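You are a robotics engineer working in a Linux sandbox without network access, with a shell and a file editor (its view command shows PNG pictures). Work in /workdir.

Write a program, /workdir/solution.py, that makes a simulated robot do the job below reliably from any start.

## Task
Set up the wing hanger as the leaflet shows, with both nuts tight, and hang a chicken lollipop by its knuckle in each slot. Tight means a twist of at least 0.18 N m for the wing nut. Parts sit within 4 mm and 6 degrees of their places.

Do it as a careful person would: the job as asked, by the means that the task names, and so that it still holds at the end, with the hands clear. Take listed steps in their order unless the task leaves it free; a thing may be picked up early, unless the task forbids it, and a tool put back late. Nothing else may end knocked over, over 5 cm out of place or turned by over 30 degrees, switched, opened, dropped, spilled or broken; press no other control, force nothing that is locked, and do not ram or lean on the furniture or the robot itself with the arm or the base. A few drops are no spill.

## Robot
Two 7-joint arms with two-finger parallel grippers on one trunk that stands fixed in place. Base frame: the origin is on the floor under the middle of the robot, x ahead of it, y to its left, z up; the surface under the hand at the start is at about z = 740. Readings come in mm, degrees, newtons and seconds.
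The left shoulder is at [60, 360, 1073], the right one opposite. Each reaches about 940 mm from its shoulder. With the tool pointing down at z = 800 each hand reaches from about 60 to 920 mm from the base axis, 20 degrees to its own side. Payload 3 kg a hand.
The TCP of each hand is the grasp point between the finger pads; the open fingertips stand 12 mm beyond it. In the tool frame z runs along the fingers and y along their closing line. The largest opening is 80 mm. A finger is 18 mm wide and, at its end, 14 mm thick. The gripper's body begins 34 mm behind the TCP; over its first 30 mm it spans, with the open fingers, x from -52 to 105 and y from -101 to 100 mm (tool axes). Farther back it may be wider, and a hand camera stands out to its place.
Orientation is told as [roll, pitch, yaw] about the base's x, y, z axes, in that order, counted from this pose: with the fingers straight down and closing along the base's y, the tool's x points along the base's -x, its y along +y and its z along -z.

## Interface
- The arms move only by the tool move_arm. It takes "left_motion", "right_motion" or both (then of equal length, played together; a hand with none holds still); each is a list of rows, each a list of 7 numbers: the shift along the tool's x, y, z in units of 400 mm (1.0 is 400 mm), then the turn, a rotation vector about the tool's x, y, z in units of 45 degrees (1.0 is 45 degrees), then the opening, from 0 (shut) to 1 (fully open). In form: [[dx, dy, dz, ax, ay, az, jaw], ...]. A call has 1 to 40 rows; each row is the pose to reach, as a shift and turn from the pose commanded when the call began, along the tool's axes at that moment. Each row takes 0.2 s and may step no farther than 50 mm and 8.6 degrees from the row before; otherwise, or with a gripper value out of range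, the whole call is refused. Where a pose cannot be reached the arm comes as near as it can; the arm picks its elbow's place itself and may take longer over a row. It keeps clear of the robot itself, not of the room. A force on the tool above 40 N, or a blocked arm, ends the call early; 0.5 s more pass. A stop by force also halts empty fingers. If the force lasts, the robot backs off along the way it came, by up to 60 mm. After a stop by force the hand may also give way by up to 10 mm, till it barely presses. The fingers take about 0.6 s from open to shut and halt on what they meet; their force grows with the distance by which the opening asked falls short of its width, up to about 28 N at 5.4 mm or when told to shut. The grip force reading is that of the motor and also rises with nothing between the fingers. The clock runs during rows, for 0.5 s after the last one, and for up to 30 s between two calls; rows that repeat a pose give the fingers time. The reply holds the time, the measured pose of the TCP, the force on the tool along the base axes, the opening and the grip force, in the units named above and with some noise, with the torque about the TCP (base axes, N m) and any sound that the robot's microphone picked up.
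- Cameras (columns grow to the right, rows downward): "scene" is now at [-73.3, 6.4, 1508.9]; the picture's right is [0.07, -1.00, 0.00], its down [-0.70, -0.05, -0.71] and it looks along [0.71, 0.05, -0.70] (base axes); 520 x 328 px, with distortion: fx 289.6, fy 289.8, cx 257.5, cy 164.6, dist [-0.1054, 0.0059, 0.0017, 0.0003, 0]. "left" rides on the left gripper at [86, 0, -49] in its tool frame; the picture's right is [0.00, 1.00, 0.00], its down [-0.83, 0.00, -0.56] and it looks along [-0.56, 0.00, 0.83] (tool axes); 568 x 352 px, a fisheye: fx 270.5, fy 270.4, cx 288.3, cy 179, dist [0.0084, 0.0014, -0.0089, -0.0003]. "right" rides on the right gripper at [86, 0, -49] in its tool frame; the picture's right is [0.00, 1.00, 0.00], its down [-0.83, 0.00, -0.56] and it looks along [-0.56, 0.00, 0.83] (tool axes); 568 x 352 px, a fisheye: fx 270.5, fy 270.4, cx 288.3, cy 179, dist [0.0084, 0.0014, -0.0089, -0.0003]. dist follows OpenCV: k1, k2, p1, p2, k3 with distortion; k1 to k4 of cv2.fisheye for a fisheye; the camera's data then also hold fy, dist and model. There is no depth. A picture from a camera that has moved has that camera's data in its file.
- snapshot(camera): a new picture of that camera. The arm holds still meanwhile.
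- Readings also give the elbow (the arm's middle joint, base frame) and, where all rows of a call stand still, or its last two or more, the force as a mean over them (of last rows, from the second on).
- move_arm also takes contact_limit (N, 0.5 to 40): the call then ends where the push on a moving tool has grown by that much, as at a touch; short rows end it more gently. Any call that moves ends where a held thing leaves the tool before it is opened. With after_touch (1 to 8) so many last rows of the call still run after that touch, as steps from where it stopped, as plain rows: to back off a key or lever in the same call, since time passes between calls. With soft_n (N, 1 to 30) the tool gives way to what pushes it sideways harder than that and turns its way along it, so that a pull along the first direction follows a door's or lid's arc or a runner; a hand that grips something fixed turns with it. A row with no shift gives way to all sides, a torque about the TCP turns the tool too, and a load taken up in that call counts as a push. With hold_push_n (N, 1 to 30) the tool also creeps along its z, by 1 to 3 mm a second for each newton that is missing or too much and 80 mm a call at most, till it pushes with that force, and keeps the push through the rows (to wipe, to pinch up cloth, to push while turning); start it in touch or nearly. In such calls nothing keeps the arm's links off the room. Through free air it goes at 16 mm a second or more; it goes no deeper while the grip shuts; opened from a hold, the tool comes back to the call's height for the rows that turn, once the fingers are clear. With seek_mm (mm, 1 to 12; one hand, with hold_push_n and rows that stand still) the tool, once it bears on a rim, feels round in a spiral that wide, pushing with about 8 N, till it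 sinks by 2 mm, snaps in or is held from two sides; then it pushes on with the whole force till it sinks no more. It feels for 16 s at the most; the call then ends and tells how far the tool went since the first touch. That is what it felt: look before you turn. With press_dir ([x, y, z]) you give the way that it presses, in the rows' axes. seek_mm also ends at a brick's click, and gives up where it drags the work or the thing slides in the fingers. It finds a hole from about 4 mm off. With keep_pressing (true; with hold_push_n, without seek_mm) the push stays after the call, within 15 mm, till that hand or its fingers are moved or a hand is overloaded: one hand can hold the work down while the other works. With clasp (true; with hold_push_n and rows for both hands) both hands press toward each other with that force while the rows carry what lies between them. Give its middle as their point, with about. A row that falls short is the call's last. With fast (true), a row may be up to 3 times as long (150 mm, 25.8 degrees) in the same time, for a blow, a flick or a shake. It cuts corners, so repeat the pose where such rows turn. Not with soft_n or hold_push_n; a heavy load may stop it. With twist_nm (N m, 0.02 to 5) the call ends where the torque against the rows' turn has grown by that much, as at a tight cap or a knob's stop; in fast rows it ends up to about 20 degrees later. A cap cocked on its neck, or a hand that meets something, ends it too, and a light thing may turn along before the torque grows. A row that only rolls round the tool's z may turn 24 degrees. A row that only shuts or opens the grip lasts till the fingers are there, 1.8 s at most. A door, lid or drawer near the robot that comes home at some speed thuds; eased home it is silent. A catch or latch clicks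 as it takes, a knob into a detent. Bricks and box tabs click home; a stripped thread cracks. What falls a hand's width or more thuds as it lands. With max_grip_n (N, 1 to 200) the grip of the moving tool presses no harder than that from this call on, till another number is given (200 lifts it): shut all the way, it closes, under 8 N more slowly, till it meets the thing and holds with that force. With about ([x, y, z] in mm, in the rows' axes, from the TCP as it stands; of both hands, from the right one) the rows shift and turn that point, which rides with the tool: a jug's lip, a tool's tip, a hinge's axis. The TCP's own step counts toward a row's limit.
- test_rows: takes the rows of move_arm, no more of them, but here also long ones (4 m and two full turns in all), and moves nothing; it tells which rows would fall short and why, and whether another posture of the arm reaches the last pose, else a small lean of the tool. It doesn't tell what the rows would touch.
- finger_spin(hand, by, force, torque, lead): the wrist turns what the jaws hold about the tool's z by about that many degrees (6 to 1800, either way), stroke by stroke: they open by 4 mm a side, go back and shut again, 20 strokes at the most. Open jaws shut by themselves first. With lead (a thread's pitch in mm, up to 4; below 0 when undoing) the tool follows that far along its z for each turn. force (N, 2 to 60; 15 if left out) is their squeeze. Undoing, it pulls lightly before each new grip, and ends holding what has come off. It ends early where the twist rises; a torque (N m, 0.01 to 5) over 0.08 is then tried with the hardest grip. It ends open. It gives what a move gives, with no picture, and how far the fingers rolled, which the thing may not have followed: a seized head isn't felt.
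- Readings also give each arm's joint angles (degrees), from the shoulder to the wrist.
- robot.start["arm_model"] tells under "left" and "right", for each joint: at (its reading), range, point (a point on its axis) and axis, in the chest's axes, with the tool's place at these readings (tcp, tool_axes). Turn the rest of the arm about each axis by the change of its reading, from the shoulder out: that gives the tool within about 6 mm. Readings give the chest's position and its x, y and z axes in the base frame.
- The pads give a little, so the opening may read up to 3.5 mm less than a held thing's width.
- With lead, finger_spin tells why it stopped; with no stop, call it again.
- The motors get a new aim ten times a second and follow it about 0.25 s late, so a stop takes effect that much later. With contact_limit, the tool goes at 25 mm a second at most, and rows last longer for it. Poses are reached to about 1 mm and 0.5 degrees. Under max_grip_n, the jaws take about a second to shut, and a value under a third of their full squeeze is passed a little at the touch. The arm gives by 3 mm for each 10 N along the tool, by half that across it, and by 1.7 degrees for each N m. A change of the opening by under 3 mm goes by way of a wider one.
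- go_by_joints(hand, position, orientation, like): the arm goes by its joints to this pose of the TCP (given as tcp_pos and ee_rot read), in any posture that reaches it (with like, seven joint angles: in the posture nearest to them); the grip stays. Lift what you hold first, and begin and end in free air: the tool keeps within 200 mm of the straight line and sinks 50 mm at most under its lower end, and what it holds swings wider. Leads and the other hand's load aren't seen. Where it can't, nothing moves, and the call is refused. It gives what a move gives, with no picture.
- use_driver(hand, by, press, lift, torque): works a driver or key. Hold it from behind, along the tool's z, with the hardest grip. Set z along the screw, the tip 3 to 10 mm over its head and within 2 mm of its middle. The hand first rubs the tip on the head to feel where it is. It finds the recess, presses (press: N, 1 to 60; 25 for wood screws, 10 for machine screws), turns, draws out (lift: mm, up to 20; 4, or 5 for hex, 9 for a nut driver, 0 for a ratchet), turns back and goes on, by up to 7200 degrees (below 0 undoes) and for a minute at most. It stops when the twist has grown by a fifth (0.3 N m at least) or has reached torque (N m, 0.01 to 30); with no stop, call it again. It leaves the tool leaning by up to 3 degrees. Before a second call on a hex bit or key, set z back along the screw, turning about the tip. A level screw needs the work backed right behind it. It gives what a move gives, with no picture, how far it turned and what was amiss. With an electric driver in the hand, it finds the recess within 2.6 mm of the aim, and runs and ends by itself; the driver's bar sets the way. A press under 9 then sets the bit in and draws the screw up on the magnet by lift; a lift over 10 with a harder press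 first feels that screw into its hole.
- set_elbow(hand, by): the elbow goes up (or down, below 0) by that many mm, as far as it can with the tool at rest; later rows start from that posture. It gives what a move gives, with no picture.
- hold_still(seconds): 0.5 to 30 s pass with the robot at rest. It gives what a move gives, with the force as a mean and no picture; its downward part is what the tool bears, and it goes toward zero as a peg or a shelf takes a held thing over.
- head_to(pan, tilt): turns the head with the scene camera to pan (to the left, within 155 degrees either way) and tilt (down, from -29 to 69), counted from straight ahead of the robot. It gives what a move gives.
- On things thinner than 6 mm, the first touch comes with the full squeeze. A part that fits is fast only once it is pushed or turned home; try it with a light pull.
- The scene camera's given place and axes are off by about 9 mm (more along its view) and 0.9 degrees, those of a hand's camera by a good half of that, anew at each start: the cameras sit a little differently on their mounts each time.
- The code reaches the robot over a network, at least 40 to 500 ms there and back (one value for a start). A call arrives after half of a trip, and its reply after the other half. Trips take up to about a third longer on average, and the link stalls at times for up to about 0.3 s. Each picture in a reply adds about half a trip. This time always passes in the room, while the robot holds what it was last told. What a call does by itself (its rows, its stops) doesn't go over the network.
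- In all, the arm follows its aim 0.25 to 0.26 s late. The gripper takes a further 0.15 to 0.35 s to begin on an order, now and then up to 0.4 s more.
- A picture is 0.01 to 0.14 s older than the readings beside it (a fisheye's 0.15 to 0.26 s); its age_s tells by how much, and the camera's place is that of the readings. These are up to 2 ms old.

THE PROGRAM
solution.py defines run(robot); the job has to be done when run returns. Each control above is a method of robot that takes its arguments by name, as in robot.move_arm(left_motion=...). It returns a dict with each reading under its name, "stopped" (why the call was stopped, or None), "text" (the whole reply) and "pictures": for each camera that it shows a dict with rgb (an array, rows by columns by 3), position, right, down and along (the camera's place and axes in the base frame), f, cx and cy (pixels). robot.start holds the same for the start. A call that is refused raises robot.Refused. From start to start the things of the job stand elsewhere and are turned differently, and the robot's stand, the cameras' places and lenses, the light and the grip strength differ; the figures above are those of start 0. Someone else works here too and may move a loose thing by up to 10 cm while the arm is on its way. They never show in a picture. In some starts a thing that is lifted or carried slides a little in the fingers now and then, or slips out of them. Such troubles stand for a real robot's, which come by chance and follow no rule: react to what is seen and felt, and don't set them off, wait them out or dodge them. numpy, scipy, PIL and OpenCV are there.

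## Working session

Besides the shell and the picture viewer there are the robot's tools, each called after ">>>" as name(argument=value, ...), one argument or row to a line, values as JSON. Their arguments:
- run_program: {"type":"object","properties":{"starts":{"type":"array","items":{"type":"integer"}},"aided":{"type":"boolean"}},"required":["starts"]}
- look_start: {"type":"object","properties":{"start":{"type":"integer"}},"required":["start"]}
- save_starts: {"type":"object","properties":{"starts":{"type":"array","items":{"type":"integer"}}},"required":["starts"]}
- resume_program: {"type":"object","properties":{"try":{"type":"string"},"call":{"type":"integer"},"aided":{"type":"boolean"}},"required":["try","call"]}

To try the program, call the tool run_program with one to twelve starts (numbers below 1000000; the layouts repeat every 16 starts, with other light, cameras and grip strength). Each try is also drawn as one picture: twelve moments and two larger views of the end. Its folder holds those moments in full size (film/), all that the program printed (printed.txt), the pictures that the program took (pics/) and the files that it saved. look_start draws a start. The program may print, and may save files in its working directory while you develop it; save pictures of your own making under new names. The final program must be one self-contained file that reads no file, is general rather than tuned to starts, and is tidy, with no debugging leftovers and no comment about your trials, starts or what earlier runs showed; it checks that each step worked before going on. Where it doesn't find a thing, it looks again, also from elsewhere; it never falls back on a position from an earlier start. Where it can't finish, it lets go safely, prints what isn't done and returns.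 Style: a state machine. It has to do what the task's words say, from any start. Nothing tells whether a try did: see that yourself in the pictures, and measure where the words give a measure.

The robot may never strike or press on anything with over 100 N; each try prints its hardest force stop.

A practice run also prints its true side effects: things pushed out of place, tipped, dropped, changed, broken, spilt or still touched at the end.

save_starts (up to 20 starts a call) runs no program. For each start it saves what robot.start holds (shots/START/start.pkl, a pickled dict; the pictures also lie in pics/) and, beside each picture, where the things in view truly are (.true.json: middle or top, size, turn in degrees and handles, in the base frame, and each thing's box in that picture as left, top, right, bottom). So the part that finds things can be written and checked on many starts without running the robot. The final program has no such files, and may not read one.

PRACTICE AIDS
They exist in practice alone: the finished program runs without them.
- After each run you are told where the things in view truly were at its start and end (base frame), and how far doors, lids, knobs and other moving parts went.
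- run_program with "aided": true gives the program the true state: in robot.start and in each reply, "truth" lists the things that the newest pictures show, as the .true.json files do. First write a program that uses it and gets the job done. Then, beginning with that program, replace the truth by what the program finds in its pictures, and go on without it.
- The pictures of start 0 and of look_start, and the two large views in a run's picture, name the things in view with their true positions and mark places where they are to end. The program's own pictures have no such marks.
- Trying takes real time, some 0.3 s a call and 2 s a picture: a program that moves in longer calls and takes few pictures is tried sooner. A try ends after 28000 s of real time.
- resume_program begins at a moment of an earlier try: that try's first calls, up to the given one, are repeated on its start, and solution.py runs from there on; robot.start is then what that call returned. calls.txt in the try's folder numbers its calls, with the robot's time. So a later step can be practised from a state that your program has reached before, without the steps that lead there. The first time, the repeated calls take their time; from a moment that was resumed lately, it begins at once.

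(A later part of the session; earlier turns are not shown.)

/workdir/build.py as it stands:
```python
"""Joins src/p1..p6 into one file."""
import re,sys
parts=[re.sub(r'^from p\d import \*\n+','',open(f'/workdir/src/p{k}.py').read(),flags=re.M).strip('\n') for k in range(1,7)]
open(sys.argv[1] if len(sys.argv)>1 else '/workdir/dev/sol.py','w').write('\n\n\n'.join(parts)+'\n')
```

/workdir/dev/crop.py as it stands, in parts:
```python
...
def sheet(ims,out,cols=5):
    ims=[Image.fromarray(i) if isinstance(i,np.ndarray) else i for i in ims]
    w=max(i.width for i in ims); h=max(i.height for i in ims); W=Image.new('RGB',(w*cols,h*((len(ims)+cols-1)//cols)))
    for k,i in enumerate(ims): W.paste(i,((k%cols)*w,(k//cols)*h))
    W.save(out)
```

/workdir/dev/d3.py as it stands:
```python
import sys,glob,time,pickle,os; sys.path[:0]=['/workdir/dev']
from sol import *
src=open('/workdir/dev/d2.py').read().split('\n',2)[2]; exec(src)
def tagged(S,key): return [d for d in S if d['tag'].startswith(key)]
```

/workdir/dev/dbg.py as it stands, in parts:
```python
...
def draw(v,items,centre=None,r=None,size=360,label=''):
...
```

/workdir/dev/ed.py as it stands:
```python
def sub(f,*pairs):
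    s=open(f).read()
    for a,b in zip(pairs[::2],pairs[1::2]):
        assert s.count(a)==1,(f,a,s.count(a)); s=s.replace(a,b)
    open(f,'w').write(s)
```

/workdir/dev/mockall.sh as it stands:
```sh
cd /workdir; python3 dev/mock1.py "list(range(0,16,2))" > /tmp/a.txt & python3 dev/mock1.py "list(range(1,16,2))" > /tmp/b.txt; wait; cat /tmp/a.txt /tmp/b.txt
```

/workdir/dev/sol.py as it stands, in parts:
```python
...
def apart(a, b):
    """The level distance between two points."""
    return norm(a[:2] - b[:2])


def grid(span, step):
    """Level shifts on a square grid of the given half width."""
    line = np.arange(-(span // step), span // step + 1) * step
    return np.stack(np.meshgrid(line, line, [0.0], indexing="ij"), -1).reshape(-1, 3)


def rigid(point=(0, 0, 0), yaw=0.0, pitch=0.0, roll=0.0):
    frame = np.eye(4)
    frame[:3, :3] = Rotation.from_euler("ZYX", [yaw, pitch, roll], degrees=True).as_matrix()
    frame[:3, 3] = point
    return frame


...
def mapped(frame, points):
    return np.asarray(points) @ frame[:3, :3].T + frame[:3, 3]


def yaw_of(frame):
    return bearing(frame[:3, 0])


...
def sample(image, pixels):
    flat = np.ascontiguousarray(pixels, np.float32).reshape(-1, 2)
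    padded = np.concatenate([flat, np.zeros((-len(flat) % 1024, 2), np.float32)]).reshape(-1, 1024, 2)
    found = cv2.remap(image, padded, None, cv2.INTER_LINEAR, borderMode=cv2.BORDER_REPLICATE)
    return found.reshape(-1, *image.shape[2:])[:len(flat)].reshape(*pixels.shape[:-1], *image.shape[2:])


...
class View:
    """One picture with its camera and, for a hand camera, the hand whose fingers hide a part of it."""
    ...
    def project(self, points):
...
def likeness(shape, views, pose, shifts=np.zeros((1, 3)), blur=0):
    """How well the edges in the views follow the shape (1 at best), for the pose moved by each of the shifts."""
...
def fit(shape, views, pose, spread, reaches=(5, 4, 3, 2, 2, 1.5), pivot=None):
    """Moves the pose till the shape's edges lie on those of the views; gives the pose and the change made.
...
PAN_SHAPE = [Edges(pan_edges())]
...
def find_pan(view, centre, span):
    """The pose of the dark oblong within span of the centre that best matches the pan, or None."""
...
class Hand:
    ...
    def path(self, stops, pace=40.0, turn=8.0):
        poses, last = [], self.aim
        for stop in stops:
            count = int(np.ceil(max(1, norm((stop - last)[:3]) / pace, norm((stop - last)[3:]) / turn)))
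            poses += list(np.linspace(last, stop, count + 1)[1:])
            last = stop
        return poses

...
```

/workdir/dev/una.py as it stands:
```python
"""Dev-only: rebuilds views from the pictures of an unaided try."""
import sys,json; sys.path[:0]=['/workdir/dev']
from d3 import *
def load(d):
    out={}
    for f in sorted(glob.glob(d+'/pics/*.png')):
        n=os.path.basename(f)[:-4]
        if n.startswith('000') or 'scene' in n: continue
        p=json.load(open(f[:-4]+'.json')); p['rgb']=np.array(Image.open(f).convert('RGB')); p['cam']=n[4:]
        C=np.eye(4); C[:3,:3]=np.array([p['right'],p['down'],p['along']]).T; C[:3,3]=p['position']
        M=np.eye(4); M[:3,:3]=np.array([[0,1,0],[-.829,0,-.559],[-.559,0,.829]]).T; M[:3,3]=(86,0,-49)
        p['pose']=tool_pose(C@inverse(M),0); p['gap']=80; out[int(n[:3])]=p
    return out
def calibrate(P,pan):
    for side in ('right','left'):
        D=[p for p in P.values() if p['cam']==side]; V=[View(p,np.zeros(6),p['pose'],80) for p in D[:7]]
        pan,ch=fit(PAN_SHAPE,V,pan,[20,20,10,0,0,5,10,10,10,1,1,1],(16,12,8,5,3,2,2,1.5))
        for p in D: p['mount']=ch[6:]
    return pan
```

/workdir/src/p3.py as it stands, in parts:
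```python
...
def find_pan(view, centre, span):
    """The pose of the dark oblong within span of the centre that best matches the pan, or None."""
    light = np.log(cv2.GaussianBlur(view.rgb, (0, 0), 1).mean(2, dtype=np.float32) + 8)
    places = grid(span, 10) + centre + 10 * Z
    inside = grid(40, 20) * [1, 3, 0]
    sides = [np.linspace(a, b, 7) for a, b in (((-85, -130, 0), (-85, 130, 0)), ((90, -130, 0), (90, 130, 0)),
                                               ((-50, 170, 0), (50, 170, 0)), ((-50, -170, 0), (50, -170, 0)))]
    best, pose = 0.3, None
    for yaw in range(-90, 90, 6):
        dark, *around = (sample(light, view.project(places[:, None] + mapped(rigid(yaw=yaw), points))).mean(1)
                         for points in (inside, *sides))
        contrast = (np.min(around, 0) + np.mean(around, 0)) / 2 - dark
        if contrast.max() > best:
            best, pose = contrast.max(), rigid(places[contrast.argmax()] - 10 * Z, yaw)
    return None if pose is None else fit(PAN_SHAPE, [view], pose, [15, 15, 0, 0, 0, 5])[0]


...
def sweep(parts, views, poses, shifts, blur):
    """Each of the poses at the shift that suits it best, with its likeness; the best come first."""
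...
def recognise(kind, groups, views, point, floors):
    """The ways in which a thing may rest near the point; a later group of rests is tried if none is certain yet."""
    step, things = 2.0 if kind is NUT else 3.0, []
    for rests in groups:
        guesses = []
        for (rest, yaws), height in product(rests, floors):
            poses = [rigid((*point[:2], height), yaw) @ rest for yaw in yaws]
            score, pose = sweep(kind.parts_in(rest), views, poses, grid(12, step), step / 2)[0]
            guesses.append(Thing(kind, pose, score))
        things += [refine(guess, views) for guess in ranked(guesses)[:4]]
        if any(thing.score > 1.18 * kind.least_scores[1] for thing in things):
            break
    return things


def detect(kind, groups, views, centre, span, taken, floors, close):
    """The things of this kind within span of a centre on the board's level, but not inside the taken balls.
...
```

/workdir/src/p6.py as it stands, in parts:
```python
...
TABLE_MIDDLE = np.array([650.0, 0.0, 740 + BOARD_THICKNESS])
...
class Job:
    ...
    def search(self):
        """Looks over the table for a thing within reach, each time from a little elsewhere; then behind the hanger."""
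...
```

View /workdir/v/a.png

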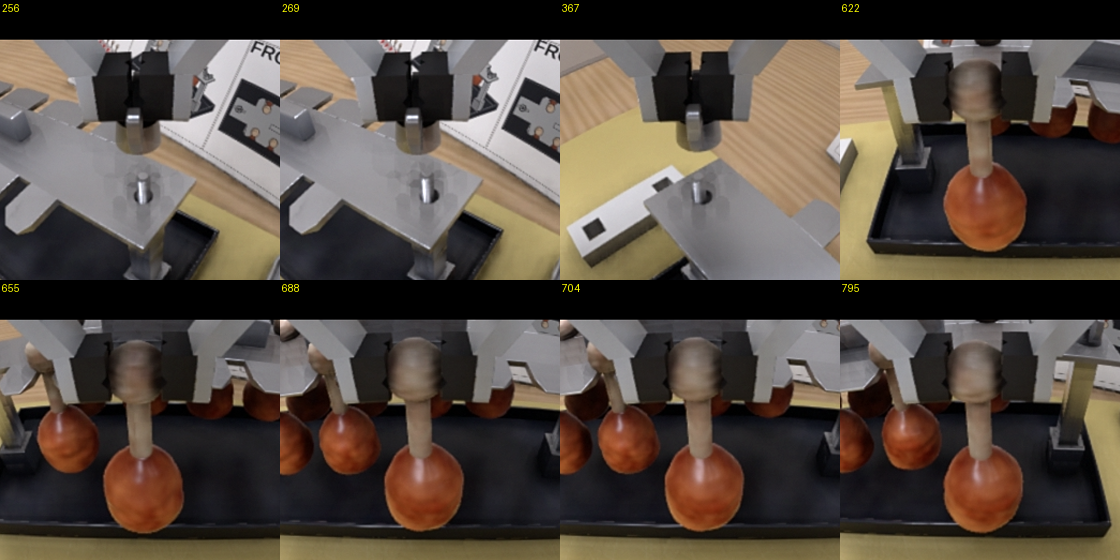

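```bash
cd /workdir; cat > /tmp/t4.py <<'E'
import sys; sys.path[:0]=['/workdir/dev']
from una import *
P=load('/workdir/runs/043_start117'); ims=[]
for f in sorted(glob.glob('/workdir/runs/043_start117/pics/*scene.png'))[1:3]:
    p=json.load(open(f[:-4]+'.json')); p['rgb']=np.array(Image.open(f).convert('RGB')); v=View(p); q=find_pan(v,TABLE_MIDDLE,330); print(f,q[:3,3],yaw_of(q),likeness(PAN_SHAPE,[v],q)); ims.append(draw(v,[(PAN_SHAPE,q)]))
    k=13 if len(ims)==1 else 49; v=View(P[k],np.zeros(6),P[k]['pose'],80); q=find_pan(v,q[:3,3],110); print(q[:3,3],yaw_of(q),likeness(PAN_SHAPE,[v],q)); ims.append(draw(v,[(PAN_SHAPE,q)]))
sheet(ims,'a.png',2)
E
python3 /tmp/t4.py; grep -n snapshot runs/043_start116/calls.txt | tail -32 | awk -F'[: ]' '{printf "%s ",$1}'; echo; awk '{dt=$2-t; t=$2; if($1>=640&&$1<=720) printf "%s:%.1f%s ",$1,dt,($4=="snapshot"?"S":$4=="go_by_joints"?"G":"")}' runs/043_start116/calls.txt; ls runs/043_start116/pics | grep png | tail -32 | tr '\n' ' '
```

```text
/workdir/runs/043_start117/pics/008_scene.png [547.5  74.8 750. ] -0.7254634709624812 [0.7]
[524.2 -28.3 750. ] -89.58890225015162 [0.2]
/workdir/runs/043_start117/pics/044_scene.png [542.5  66.8 750. ] 0.060396547879778016 [0.6]
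[566.5  71.9 750. ] -3.8713153781269707 [0.2]
571 580 582 585 587 589 603 612 614 616 618 621 635 651 660 662 665 667 672 692 694 696 721 723 725 740 748 750 752 754 756 758 
640:1.0 641:1.1 642:2.4 643:1.5 644:1.0 645:2.7 646:1.4 647:1.0 648:1.3 649:0.8 650:1.8 651:0.1S 652:1.2 653:1.0 654:1.0 655:2.8 656:1.5 657:1.2 658:1.6 659:1.4 660:0.1S 661:1.7 662:0.1S 663:3.8 664:2.0 665:0.1S 666:1.5 667:0.1S 668:3.3G 669:1.6 670:1.6 671:2.0 672:0.2S 673:1.0 674:1.1 675:1.0 676:2.6 677:2.4 678:2.0 679:1.6 680:1.0 681:1.1G 682:1.9 683:1.6 684:2.4 685:2.8 686:3.0 687:0.8 688:1.2 689:1.4 690:3.1 691:1.4 692:0.1S 693:1.5 694:0.1S 695:5.9 696:0.0S 697:1.1 698:1.0 699:1.1 700:2.6 701:2.0 702:0.9 703:1.4 704:1.6 705:1.3 706:1.0G 707:1.7 708:2.4 709:1.8G 710:2.4 711:1.8G 712:2.0 713:2.7 714:0.8 715:1.4 716:1.5 717:1.4 718:1.8 719:1.6 720:2.0 622_right.png 631_right.png 633_right.png 636_right.png 638_right.png 640_right.png 655_right.png 664_right.png 666_right.png 668_right.png 670_right.png 673_right.png 688_right.png 704_right.png 713_right.png 715_right.png 718_right.png 720_right.png 726_right.png 746_right.png 748_right.png 750_right.png 776_right.png 778_right.png 780_right.png 795_right.png 804_right.png 806_right.png 808_right.png 810_right.png 812_right.png 814_right.png 
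```

View /workdir/v/a.png

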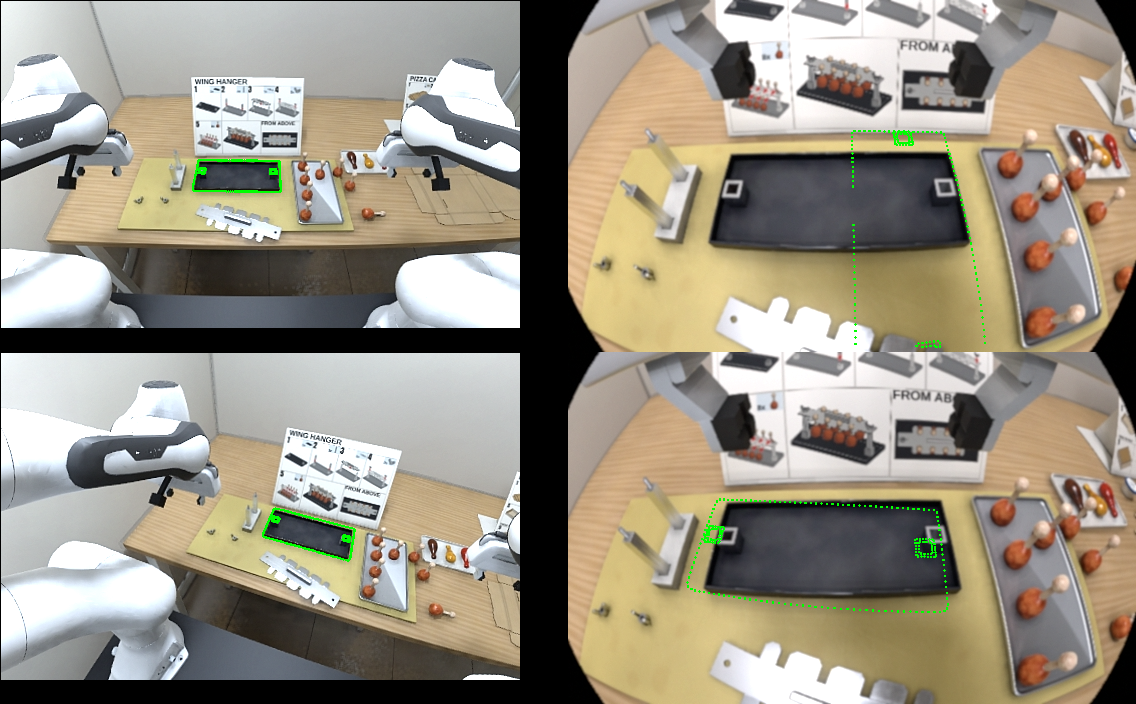

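```bash
cd /workdir; python3 - <<'E'
import sys; sys.path.insert(0,'dev')
from ed import sub
sub('src/p3.py','''    best, pose = 0.3, None
    for yaw in range(-90, 90, 6):
        dark, *around = (sample(light, view.project(places[:, None] + mapped(rigid(yaw=yaw), points))).mean(1)
                         for points in (inside, *sides))
        contrast = (np.min(around, 0) + np.mean(around, 0)) / 2 - dark
        if contrast.max() > best:
            best, pose = contrast.max(), rigid(places[contrast.argmax()] - 10 * Z, yaw)
    return None if pose is None else fit(PAN_SHAPE, [view], pose, [15, 15, 0, 0, 0, 5])[0]
''','''    guesses = []
    for yaw in range(-90, 90, 4):
        dark, *around = (np.median(sample(light, view.project(places[:, None] + mapped(rigid(yaw=yaw), points))), 1)
                         for points in (inside, *sides))
        contrast = (np.min(around, 0) + np.mean(around, 0)) / 2 - dark
        if contrast.max() > 0.3:
            guesses.append(rigid(places[contrast.argmax()] - 10 * Z, yaw))
    if not guesses:
        return None
    _, pose = sweep([PAN_SHAPE], [view], guesses, grid(45, 3), 1.5)[0]
    return fit(PAN_SHAPE, [view], pose, [15, 15, 0, 0, 0, 5])[0]
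''')
E
python3 build.py; cat > dev/y2.py <<'E'
import sys; sys.path[:0]=['/workdir/dev']
from una import *
out=[]
for d in sorted(glob.glob('/workdir/runs/0[234]*'))[int(sys.argv[1])::2]:
    if os.path.exists(d+'/shots00.pkl'):
        f=open(d+'/shots00.pkl','rb')
        try: S=[pickle.load(f) for _ in range(9)]
        except Exception: continue
        if S[0]['cam']!='scene': continue
        S=[S[0],S[1],S[8]]
    elif os.path.exists(d+'/pics'):
        F=sorted(glob.glob(d+'/pics/*scene.png'))
        if len(F)<2: continue
        p=json.load(open(F[1][:-4]+'.json')); p['rgb']=np.array(Image.open(F[1]).convert('RGB')); P=list(load(d).values()); S=[p,P[0],P[7]]
    else: continue
    t0=time.time(); v=View(S[0]); q=find_pan(v,TABLE_MIDDLE,330); row=[likeness(PAN_SHAPE,[v],q)[0],yaw_of(q)]
    for s in S[1:]:
        v=View(s,np.zeros(6),s['pose'],80); p=find_pan(v,q[:3,3],110); row+=[likeness(PAN_SHAPE,[v],p)[0],yaw_of(p),apart(p[:3,3],q[:3,3])]
    out.append(row+[time.time()-t0])
np.set_printoptions(precision=2); o=np.abs(out); print(len(o),'min',o.min(0),'\n   max',o.max(0))
E
python3 dev/y2.py 0 & python3 dev/y2.py 1; wait
```

```text
24 min [ 0.6   0.15  0.37  0.03  1.55  0.51  0.01 12.04  3.44] 
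   max [ 0.74  1.69  0.86  1.54 43.68  0.86  1.18 55.7   5.36]
24 min [0.59 0.01 0.52 0.02 3.14 0.6  0.01 0.72 3.62] 
   max [ 0.75  1.74  0.88  0.94 45.12  0.87  0.92 46.04  5.85]
```

```bash
cd /workdir; grep -hE "TOUCH" runs/042*/log.txt | python3 -c "
import sys,re
for l in sys.stdin:
    m=re.search(r'\[([-\d.]+), ([-\d.]+), ([-\d.]+)\]',l)
    if 875<float(m[3])<880 and 'gap 1' in l: print(l.strip()[:175])
"; echo; grep -c "bone does not" runs/0[23]*/log.txt | grep -v ":0"; grep -h "bone does not" runs/03[78]*/printed.txt; grep -E "install" runs/042_start3/joints.txt | sed -n 95,125p | cut -c1-80
```

```text
[444] 742s l [610.8, 79.4, 878.1] [0.1, -0.1, -0.1] F [0.5, 0.7, 0.7] T [0.04, -0.02, 0.0] gap 15.7 Ey 266.7 >> ['stopped in row 11 (left hand): TOUCH; cmd now lies on the ro'
[575] 943s r [605.9, -56.3, 879.1] [0.0, -0.5, -0.8] F [2.0, 0.5, -0.3] T [-0.01, -0.06, 0.04] gap 15.7 Ey -269.8 >> ['stopped in row 11 (right hand): TOUCH; cmd now lies on t
[610] 994s r [549.2, 82.2, 877.6] [-0.5, 0.0, -0.1] F [0.0, -0.2, -0.1] T [0.01, -0.03, -0.01] gap 15.9 Ey -201.2 >> ['stopped in row 11 (right hand): TOUCH; cmd now lies on t
[500] 795s r [707.8, 35.9, 876.4] [0.1, -7.9, 0.1] F [1.0, 0.7, 0.0] T [-0.01, -0.03, 0.02] gap 15.6 Ey -211.1 >> ['stopped in row 11 (right hand): TOUCH; cmd now lies on the 
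[589] 919s r [654.7, 83.0, 875.9] [0.1, 0.0, -0.3] F [-1.3, -0.1, -0.6] T [0.02, 0.06, 0.01] gap 15.4 Ey -201.5 >> ['stopped in row 11 (right hand): TOUCH; cmd now lies on the
[573] 854s r [666.7, -57.8, 878.2] [-0.2, -0.1, -0.3] F [-0.7, -3.3, 1.1] T [-0.09, 0.0, -0.03] gap 15.8 Ey -257.3 >> ['stopped in row 10 (right hand): TOUCH; cmd now lies on 
[577] 860s r [668.9, -57.4, 876.1] [-0.3, 0.0, 0.2] F [0.8, -3.0, -0.2] T [-0.07, 0.04, 0.0] gap 15.8 Ey -256.5 >> ['stopped in row 9 (right hand): TOUCH; cmd now lies on the 
[830] 1208s l [493.7, -58.1, 876.8] [0.1, 0.0, 0.7] F [-0.7, -1.9, 0.0] T [-0.05, 0.02, 0.01] gap 15.7 Ey 222.5 >> ['stopped in row 11 (left hand): TOUCH; cmd now lies on the 

547 install r 655.7 79.5 877.5 -0.2 0.1 -0.2 G 15.8 22.9 E 290.8 -193.5 1229.2 J
548 install r 703.8 78.7 876.3 -0.3 0.1 -0.2 G 15.8 23.0 E 314.9 -186.6 1175.1 J
549 install r 703.8 79.0 870.9 -0.3 0.1 -0.2 G 15.8 23.1 E 319.5 -188.4 1174.4 J
550 install r 703.8 79.0 870.9 -0.3 0.1 -0.2 G 26.6 0.0 E 319.5 -188.4 1174.4 J 
551 install r 704.1 79.8 929.0 -0.2 0.1 -0.1 G 26.6 0.1 E 313.6 -189.2 1190.8 J 
570 install r 573.9 -363.2 934.6 0.0 0.1 0.1 G 15.8 23.7 E 174.1 -354.8 1380.4 J
571 install r 632.2 -202.2 936.0 -0.4 -0.2 0.3 G 15.8 23.5 E 226.4 -313.4 1350.3
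572 install r 652.3 -26.5 936.7 -0.4 -0.2 0.2 G 15.8 23.0 E 260.1 -246.4 1302.6 
573 install r 654.9 32.6 882.6 -0.4 -0.2 0.3 G 15.8 23.2 E 288.5 -217.0 1256.1 J
575 install r 656.6 33.0 877.3 -0.3 -0.3 -0.2 G 15.8 22.7 E 288.0 -211.9 1254.0 
576 install r 656.0 32.8 876.7 -0.4 0.3 0.3 G 15.8 23.5 E 290.2 -213.2 1254.0 J 
577 install r 703.8 32.3 877.6 -0.4 0.3 0.3 G 15.8 22.5 E 312.2 -209.3 1211.8 J 
578 install r 703.7 32.2 870.3 -0.4 0.3 0.3 G 15.8 22.7 E 314.6 -210.4 1210.8 J 
579 install r 703.7 32.2 870.3 -0.4 0.3 0.3 G 26.3 0.1 E 314.6 -210.4 1210.8 J 3
580 install r 704.4 32.2 927.7 -0.4 0.3 0.3 G 26.3 0.2 E 308.2 -215.3 1230.5 J 3
599 install r 786.7 -359.8 936.9 0.0 0.1 -0.1 G 15.4 22.8 E 325.0 -353.1 1263.2 
600 install r 680.0 -221.3 936.7 0.0 0.0 -0.1 G 15.4 23.3 E 256.6 -315.3 1330.6 
601 install r 652.2 -66.4 937.4 0.0 0.1 -0.1 G 15.4 22.8 E 259.6 -271.1 1314.8 J
602 install r 656.4 -13.6 883.9 0.0 0.1 -0.1 G 15.4 22.9 E 285.0 -240.2 1276.1 J
604 install r 655.4 -13.1 876.8 0.0 0.1 -0.1 G 15.4 23.0 E 286.4 -239.2 1273.3 J
605 install r 703.8 -13.2 876.6 0.0 0.1 -0.1 G 15.4 22.6 E 312.8 -234.8 1237.4 J
606 install r 703.6 -13.1 870.4 0.0 0.1 0.0 G 15.4 23.1 E 315.4 -232.8 1236.8 J 
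607 install r 703.6 -13.0 870.4 0.0 0.1 0.0 G 26.9 0.0 E 315.4 -232.8 1236.8 J 2
608 install r 702.9 -13.3 928.1 0.0 0.1 0.0 G 26.9 0.1 E 301.6 -236.4 1257.8 J 2
```

```bash
cd /workdir; for d in runs/0*; do f=$d/log.txt; [ -f $f ] || f=$d/printed.txt; [ -f $f ] && grep -HE "^the .*(slipped out|left the tool)" $f | sed 's/runs.//; s/.\(log\|printed\).txt//' | cut -c1-90; done; ls -d runs/0[1234]* | wc -l; bash dev/mockall.sh | grep -v elbow | cut -c1-200
```

```text
018_start31:the lollipop in near slot 2: the right arm stopped: stopped in row 1 (right ha
019_start44:the lollipop in far slot 1: the right arm stopped: stopped in row 22 (right ha
024_start50:the lollipop in near slot 3: the lollipop slipped out
024_start50:the lollipop in near slot 3: the right arm stopped: stopped in row 5 (right ha
024_start52:the lollipop in near slot 4: the right arm stopped: stopped in row 7 (right ha
029_start64:the right wing nut: the nut slipped out
029_start64:the left wing nut: the left arm stopped: stopped in row 7 (left hand): the hel
029_start73:the left wing nut: the left arm stopped: stopped in row 6 (left hand): the hel
029_start73:the lollipop in far slot 1: the left arm stopped: stopped in row 5 (left hand)
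029_start73:the lollipop in near slot 3: the lollipop slipped out
030_start1:the right post: the post slipped out
034_start79:the lollipop in near slot 4: the right arm stopped: stopped in row 3 (right ha
035_start74:the lollipop in near slot 3: the lollipop slipped out
035_start74:the lollipop in near slot 4: the right arm stopped: stopped in row 5 (right ha
036_start65:the left post: the post slipped out
036_start70:the right wing nut: the nut slipped out
038_start96:the left post: the post slipped out
038_start96:the right wing nut: the nut slipped out
042_start1:the lollipop in far slot 1: the lollipop slipped out
043_start122:the right post: the post slipped out
043_start122:the right wing nut: the left arm stopped: stopped in row 5 (left hand): the h
043_start124:the lollipop in near slot 4: the right arm stopped: stopped in row 5 (right h
043_start126:the right post: the post slipped out
043_start126:the left wing nut: the left arm stopped: stopped in row 6 (left hand): the he
043_start126:the lollipop in far slot 2: the lollipop slipped out
043_start127:the lollipop in far slot 1: the left arm stopped: stopped in row 5 (left hand
117
0 0 [730.  60.] 957s 514 calls 119 pics cpu 27 Ln~relay(31,0>0,0) Ln~stand(-90,-14>90,58)    
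2 0 [680. -40.] 1125s 600 calls 125 pics cpu 28 Rl~lay(54,0>0,0) Rl~stand(0,-22>-90,77) Rl~lay(22,-36>-30,-35) Rl~stand(0,-21>-90,77)    
4 0 [730. -90.] 968s 520 calls 119 pics cpu 19 Rl~lay(85,0>0,0) Rl~stand(0,-22>-90,77)    
6 0 [680. -40.] 925s 498 calls 116 pics cpu 18 Ln~relay(-20,0>0,0)    
8 0 [680.  60.] 886s 477 calls 113 pics cpu 15     
10 0 [580.  60.] 987s 528 calls 119 pics cpu 16 Rl~lay(47,0>90,0) Ll~stand(-89,-22>90,77)    
12 0 [580.  10.] 997s 534 calls 119 pics cpu 15 Rl~lay(-68,0>0,0) Rl~stand(0,-22>-90,77)    
14 0 [680.  10.] 1053s 561 calls 122 pics cpu 16 Rn~stand(179,-14>-90,58) Rl~lay(18,-12>105,-11) Ll~stand(-90,-22>90,77)  ['REACH right [411. 184. 868.  30.  26.   0.] 0 -45', 'REACH right [428. 210. 
1 0 [580.  10.] 910s 488 calls 113 pics cpu 17     
3 0 [730.  10.] 901s 483 calls 113 pics cpu 16     
5 0 [580.  60.] 988s 530 calls 119 pics cpu 21 Rl~lay(98,0>0,0) Rl~stand(0,-22>-90,77)    
7 0 [730.  10.] 925s 498 calls 116 pics cpu 16 Ln~relay(-69,0>0,0)    
9 0 [630.  10.] 925s 496 calls 116 pics cpu 18 Ln~stand(-90,-14>90,58)    
11 0 [730.  60.] 928s 501 calls 116 pics cpu 12 Ln~relay(-44,0>0,0)    
13 0 [730. -40.] 991s 531 calls 119 pics cpu 17 Rl~lay(70,0>0,0) Rl~stand(0,-22>-90,77)    
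15 0 [680. 110.] 1019s 547 calls 122 pics cpu 16 Ln~stand(-95,-14>90,58) Rl~lay(26,-24>15,-24) Rl~stand(0,-22>-90,77)    
```

```bash
cd /workdir; python3 dev/mock1.py "[(12,0,7),(3,0,9),(8,0,4)]" | grep -v elbow | cut -c1-330; python3 build.py /workdir/solution.py; cp solution.py dev/final_044.py; cp -r src dev/src_044; awk 'length>120' solution.py | wc -l; python3 -c "import solution"
```

```text
12 0 [580.  10.] 1107s 595 calls 130 pics cpu 19 Rl~lay(-68,0>0,0) Rl~stand(0,-22>-90,77) Rl~lay(32,0>90,0) Rl~stand(-45,-22>-90,77) the lollipop in far slot 2: the left arm stopped: the held thing left the tool
The hanger is set up and every slot holds a lollipop.
   
3 0 [730.  10.] 1017s 544 calls 124 pics cpu 13 Rl~lay(77,0>90,0) Ll~stand(-90,-22>90,77) the lollipop in far slot 4: the right arm stopped: the held thing left the tool
The hanger is set up and every slot holds a lollipop.
   
0
Traceback (most recent call last):
  File "/workdir/dev/mock1.py", line 78, in <module>
    for k in eval(sys.argv[1]): go(*(k if isinstance(k,tuple) else (k,)),verbose=len(sys.argv)>2)
                                ~~^^^^^^^^^^^^^^^^^^^^^^^^^^^^^^^^^^^^^^^^^^^^^^^^^^^^^^^^^^^^^^^
  File "/workdir/dev/mock1.py", line 74, in go
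    try: w.job.run()
         ~~~~~~~~~^^
  File "/workdir/dev/sol.py", line 1349, in run
    state = getattr(self, state.name.lower())()
  File "/workdir/dev/sol.py", line 1583, in slide_hanger
    self.take_again(plan, plan.grasp(room.seat(room.rail)), plan.grip.opening)
    ~~~~~~~~~~~~~~~^^^^^^^^^^^^^^^^^^^^^^^^^^^^^^^^^^^^^^^^^^^^^^^^^^^^^^^^^^^
  File "/workdir/dev/sol.py", line 1666, in take_again
    hand.grip(0)
    ~~~~~~~~~^^^
  File "/workdir/dev/sol.py", line 871, in grip
    self.send([self.aim] * 2, jaw)
    ~~~~~~~~~^^^^^^^^^^^^^^^^^^^^^
  File "/workdir/dev/sol.py", line 791, in send
    self.reply = self.robot.move_arm(**{f"{self.side}_motion": self.rows(poses[:count], jaw)}, **options)
                 ~~~~~~~~~~~~~~~~~~~^^^^^^^^^^^^^^^^^^^^^^^^^^^^^^^^^^^^^^^^^^^^^^^^^^^^^^^^^^^^^^^^^^^^^
  File "/workdir/dev/mock1.py", line 53, in move_arm
    s.r[h+'_finger_gap']=np.mean(s.job.plan.grip.gaps)*ok
                                 ^^^^^^^^^^^^^^^
AttributeError: 'NoneType' object has no attribute 'grip'
```

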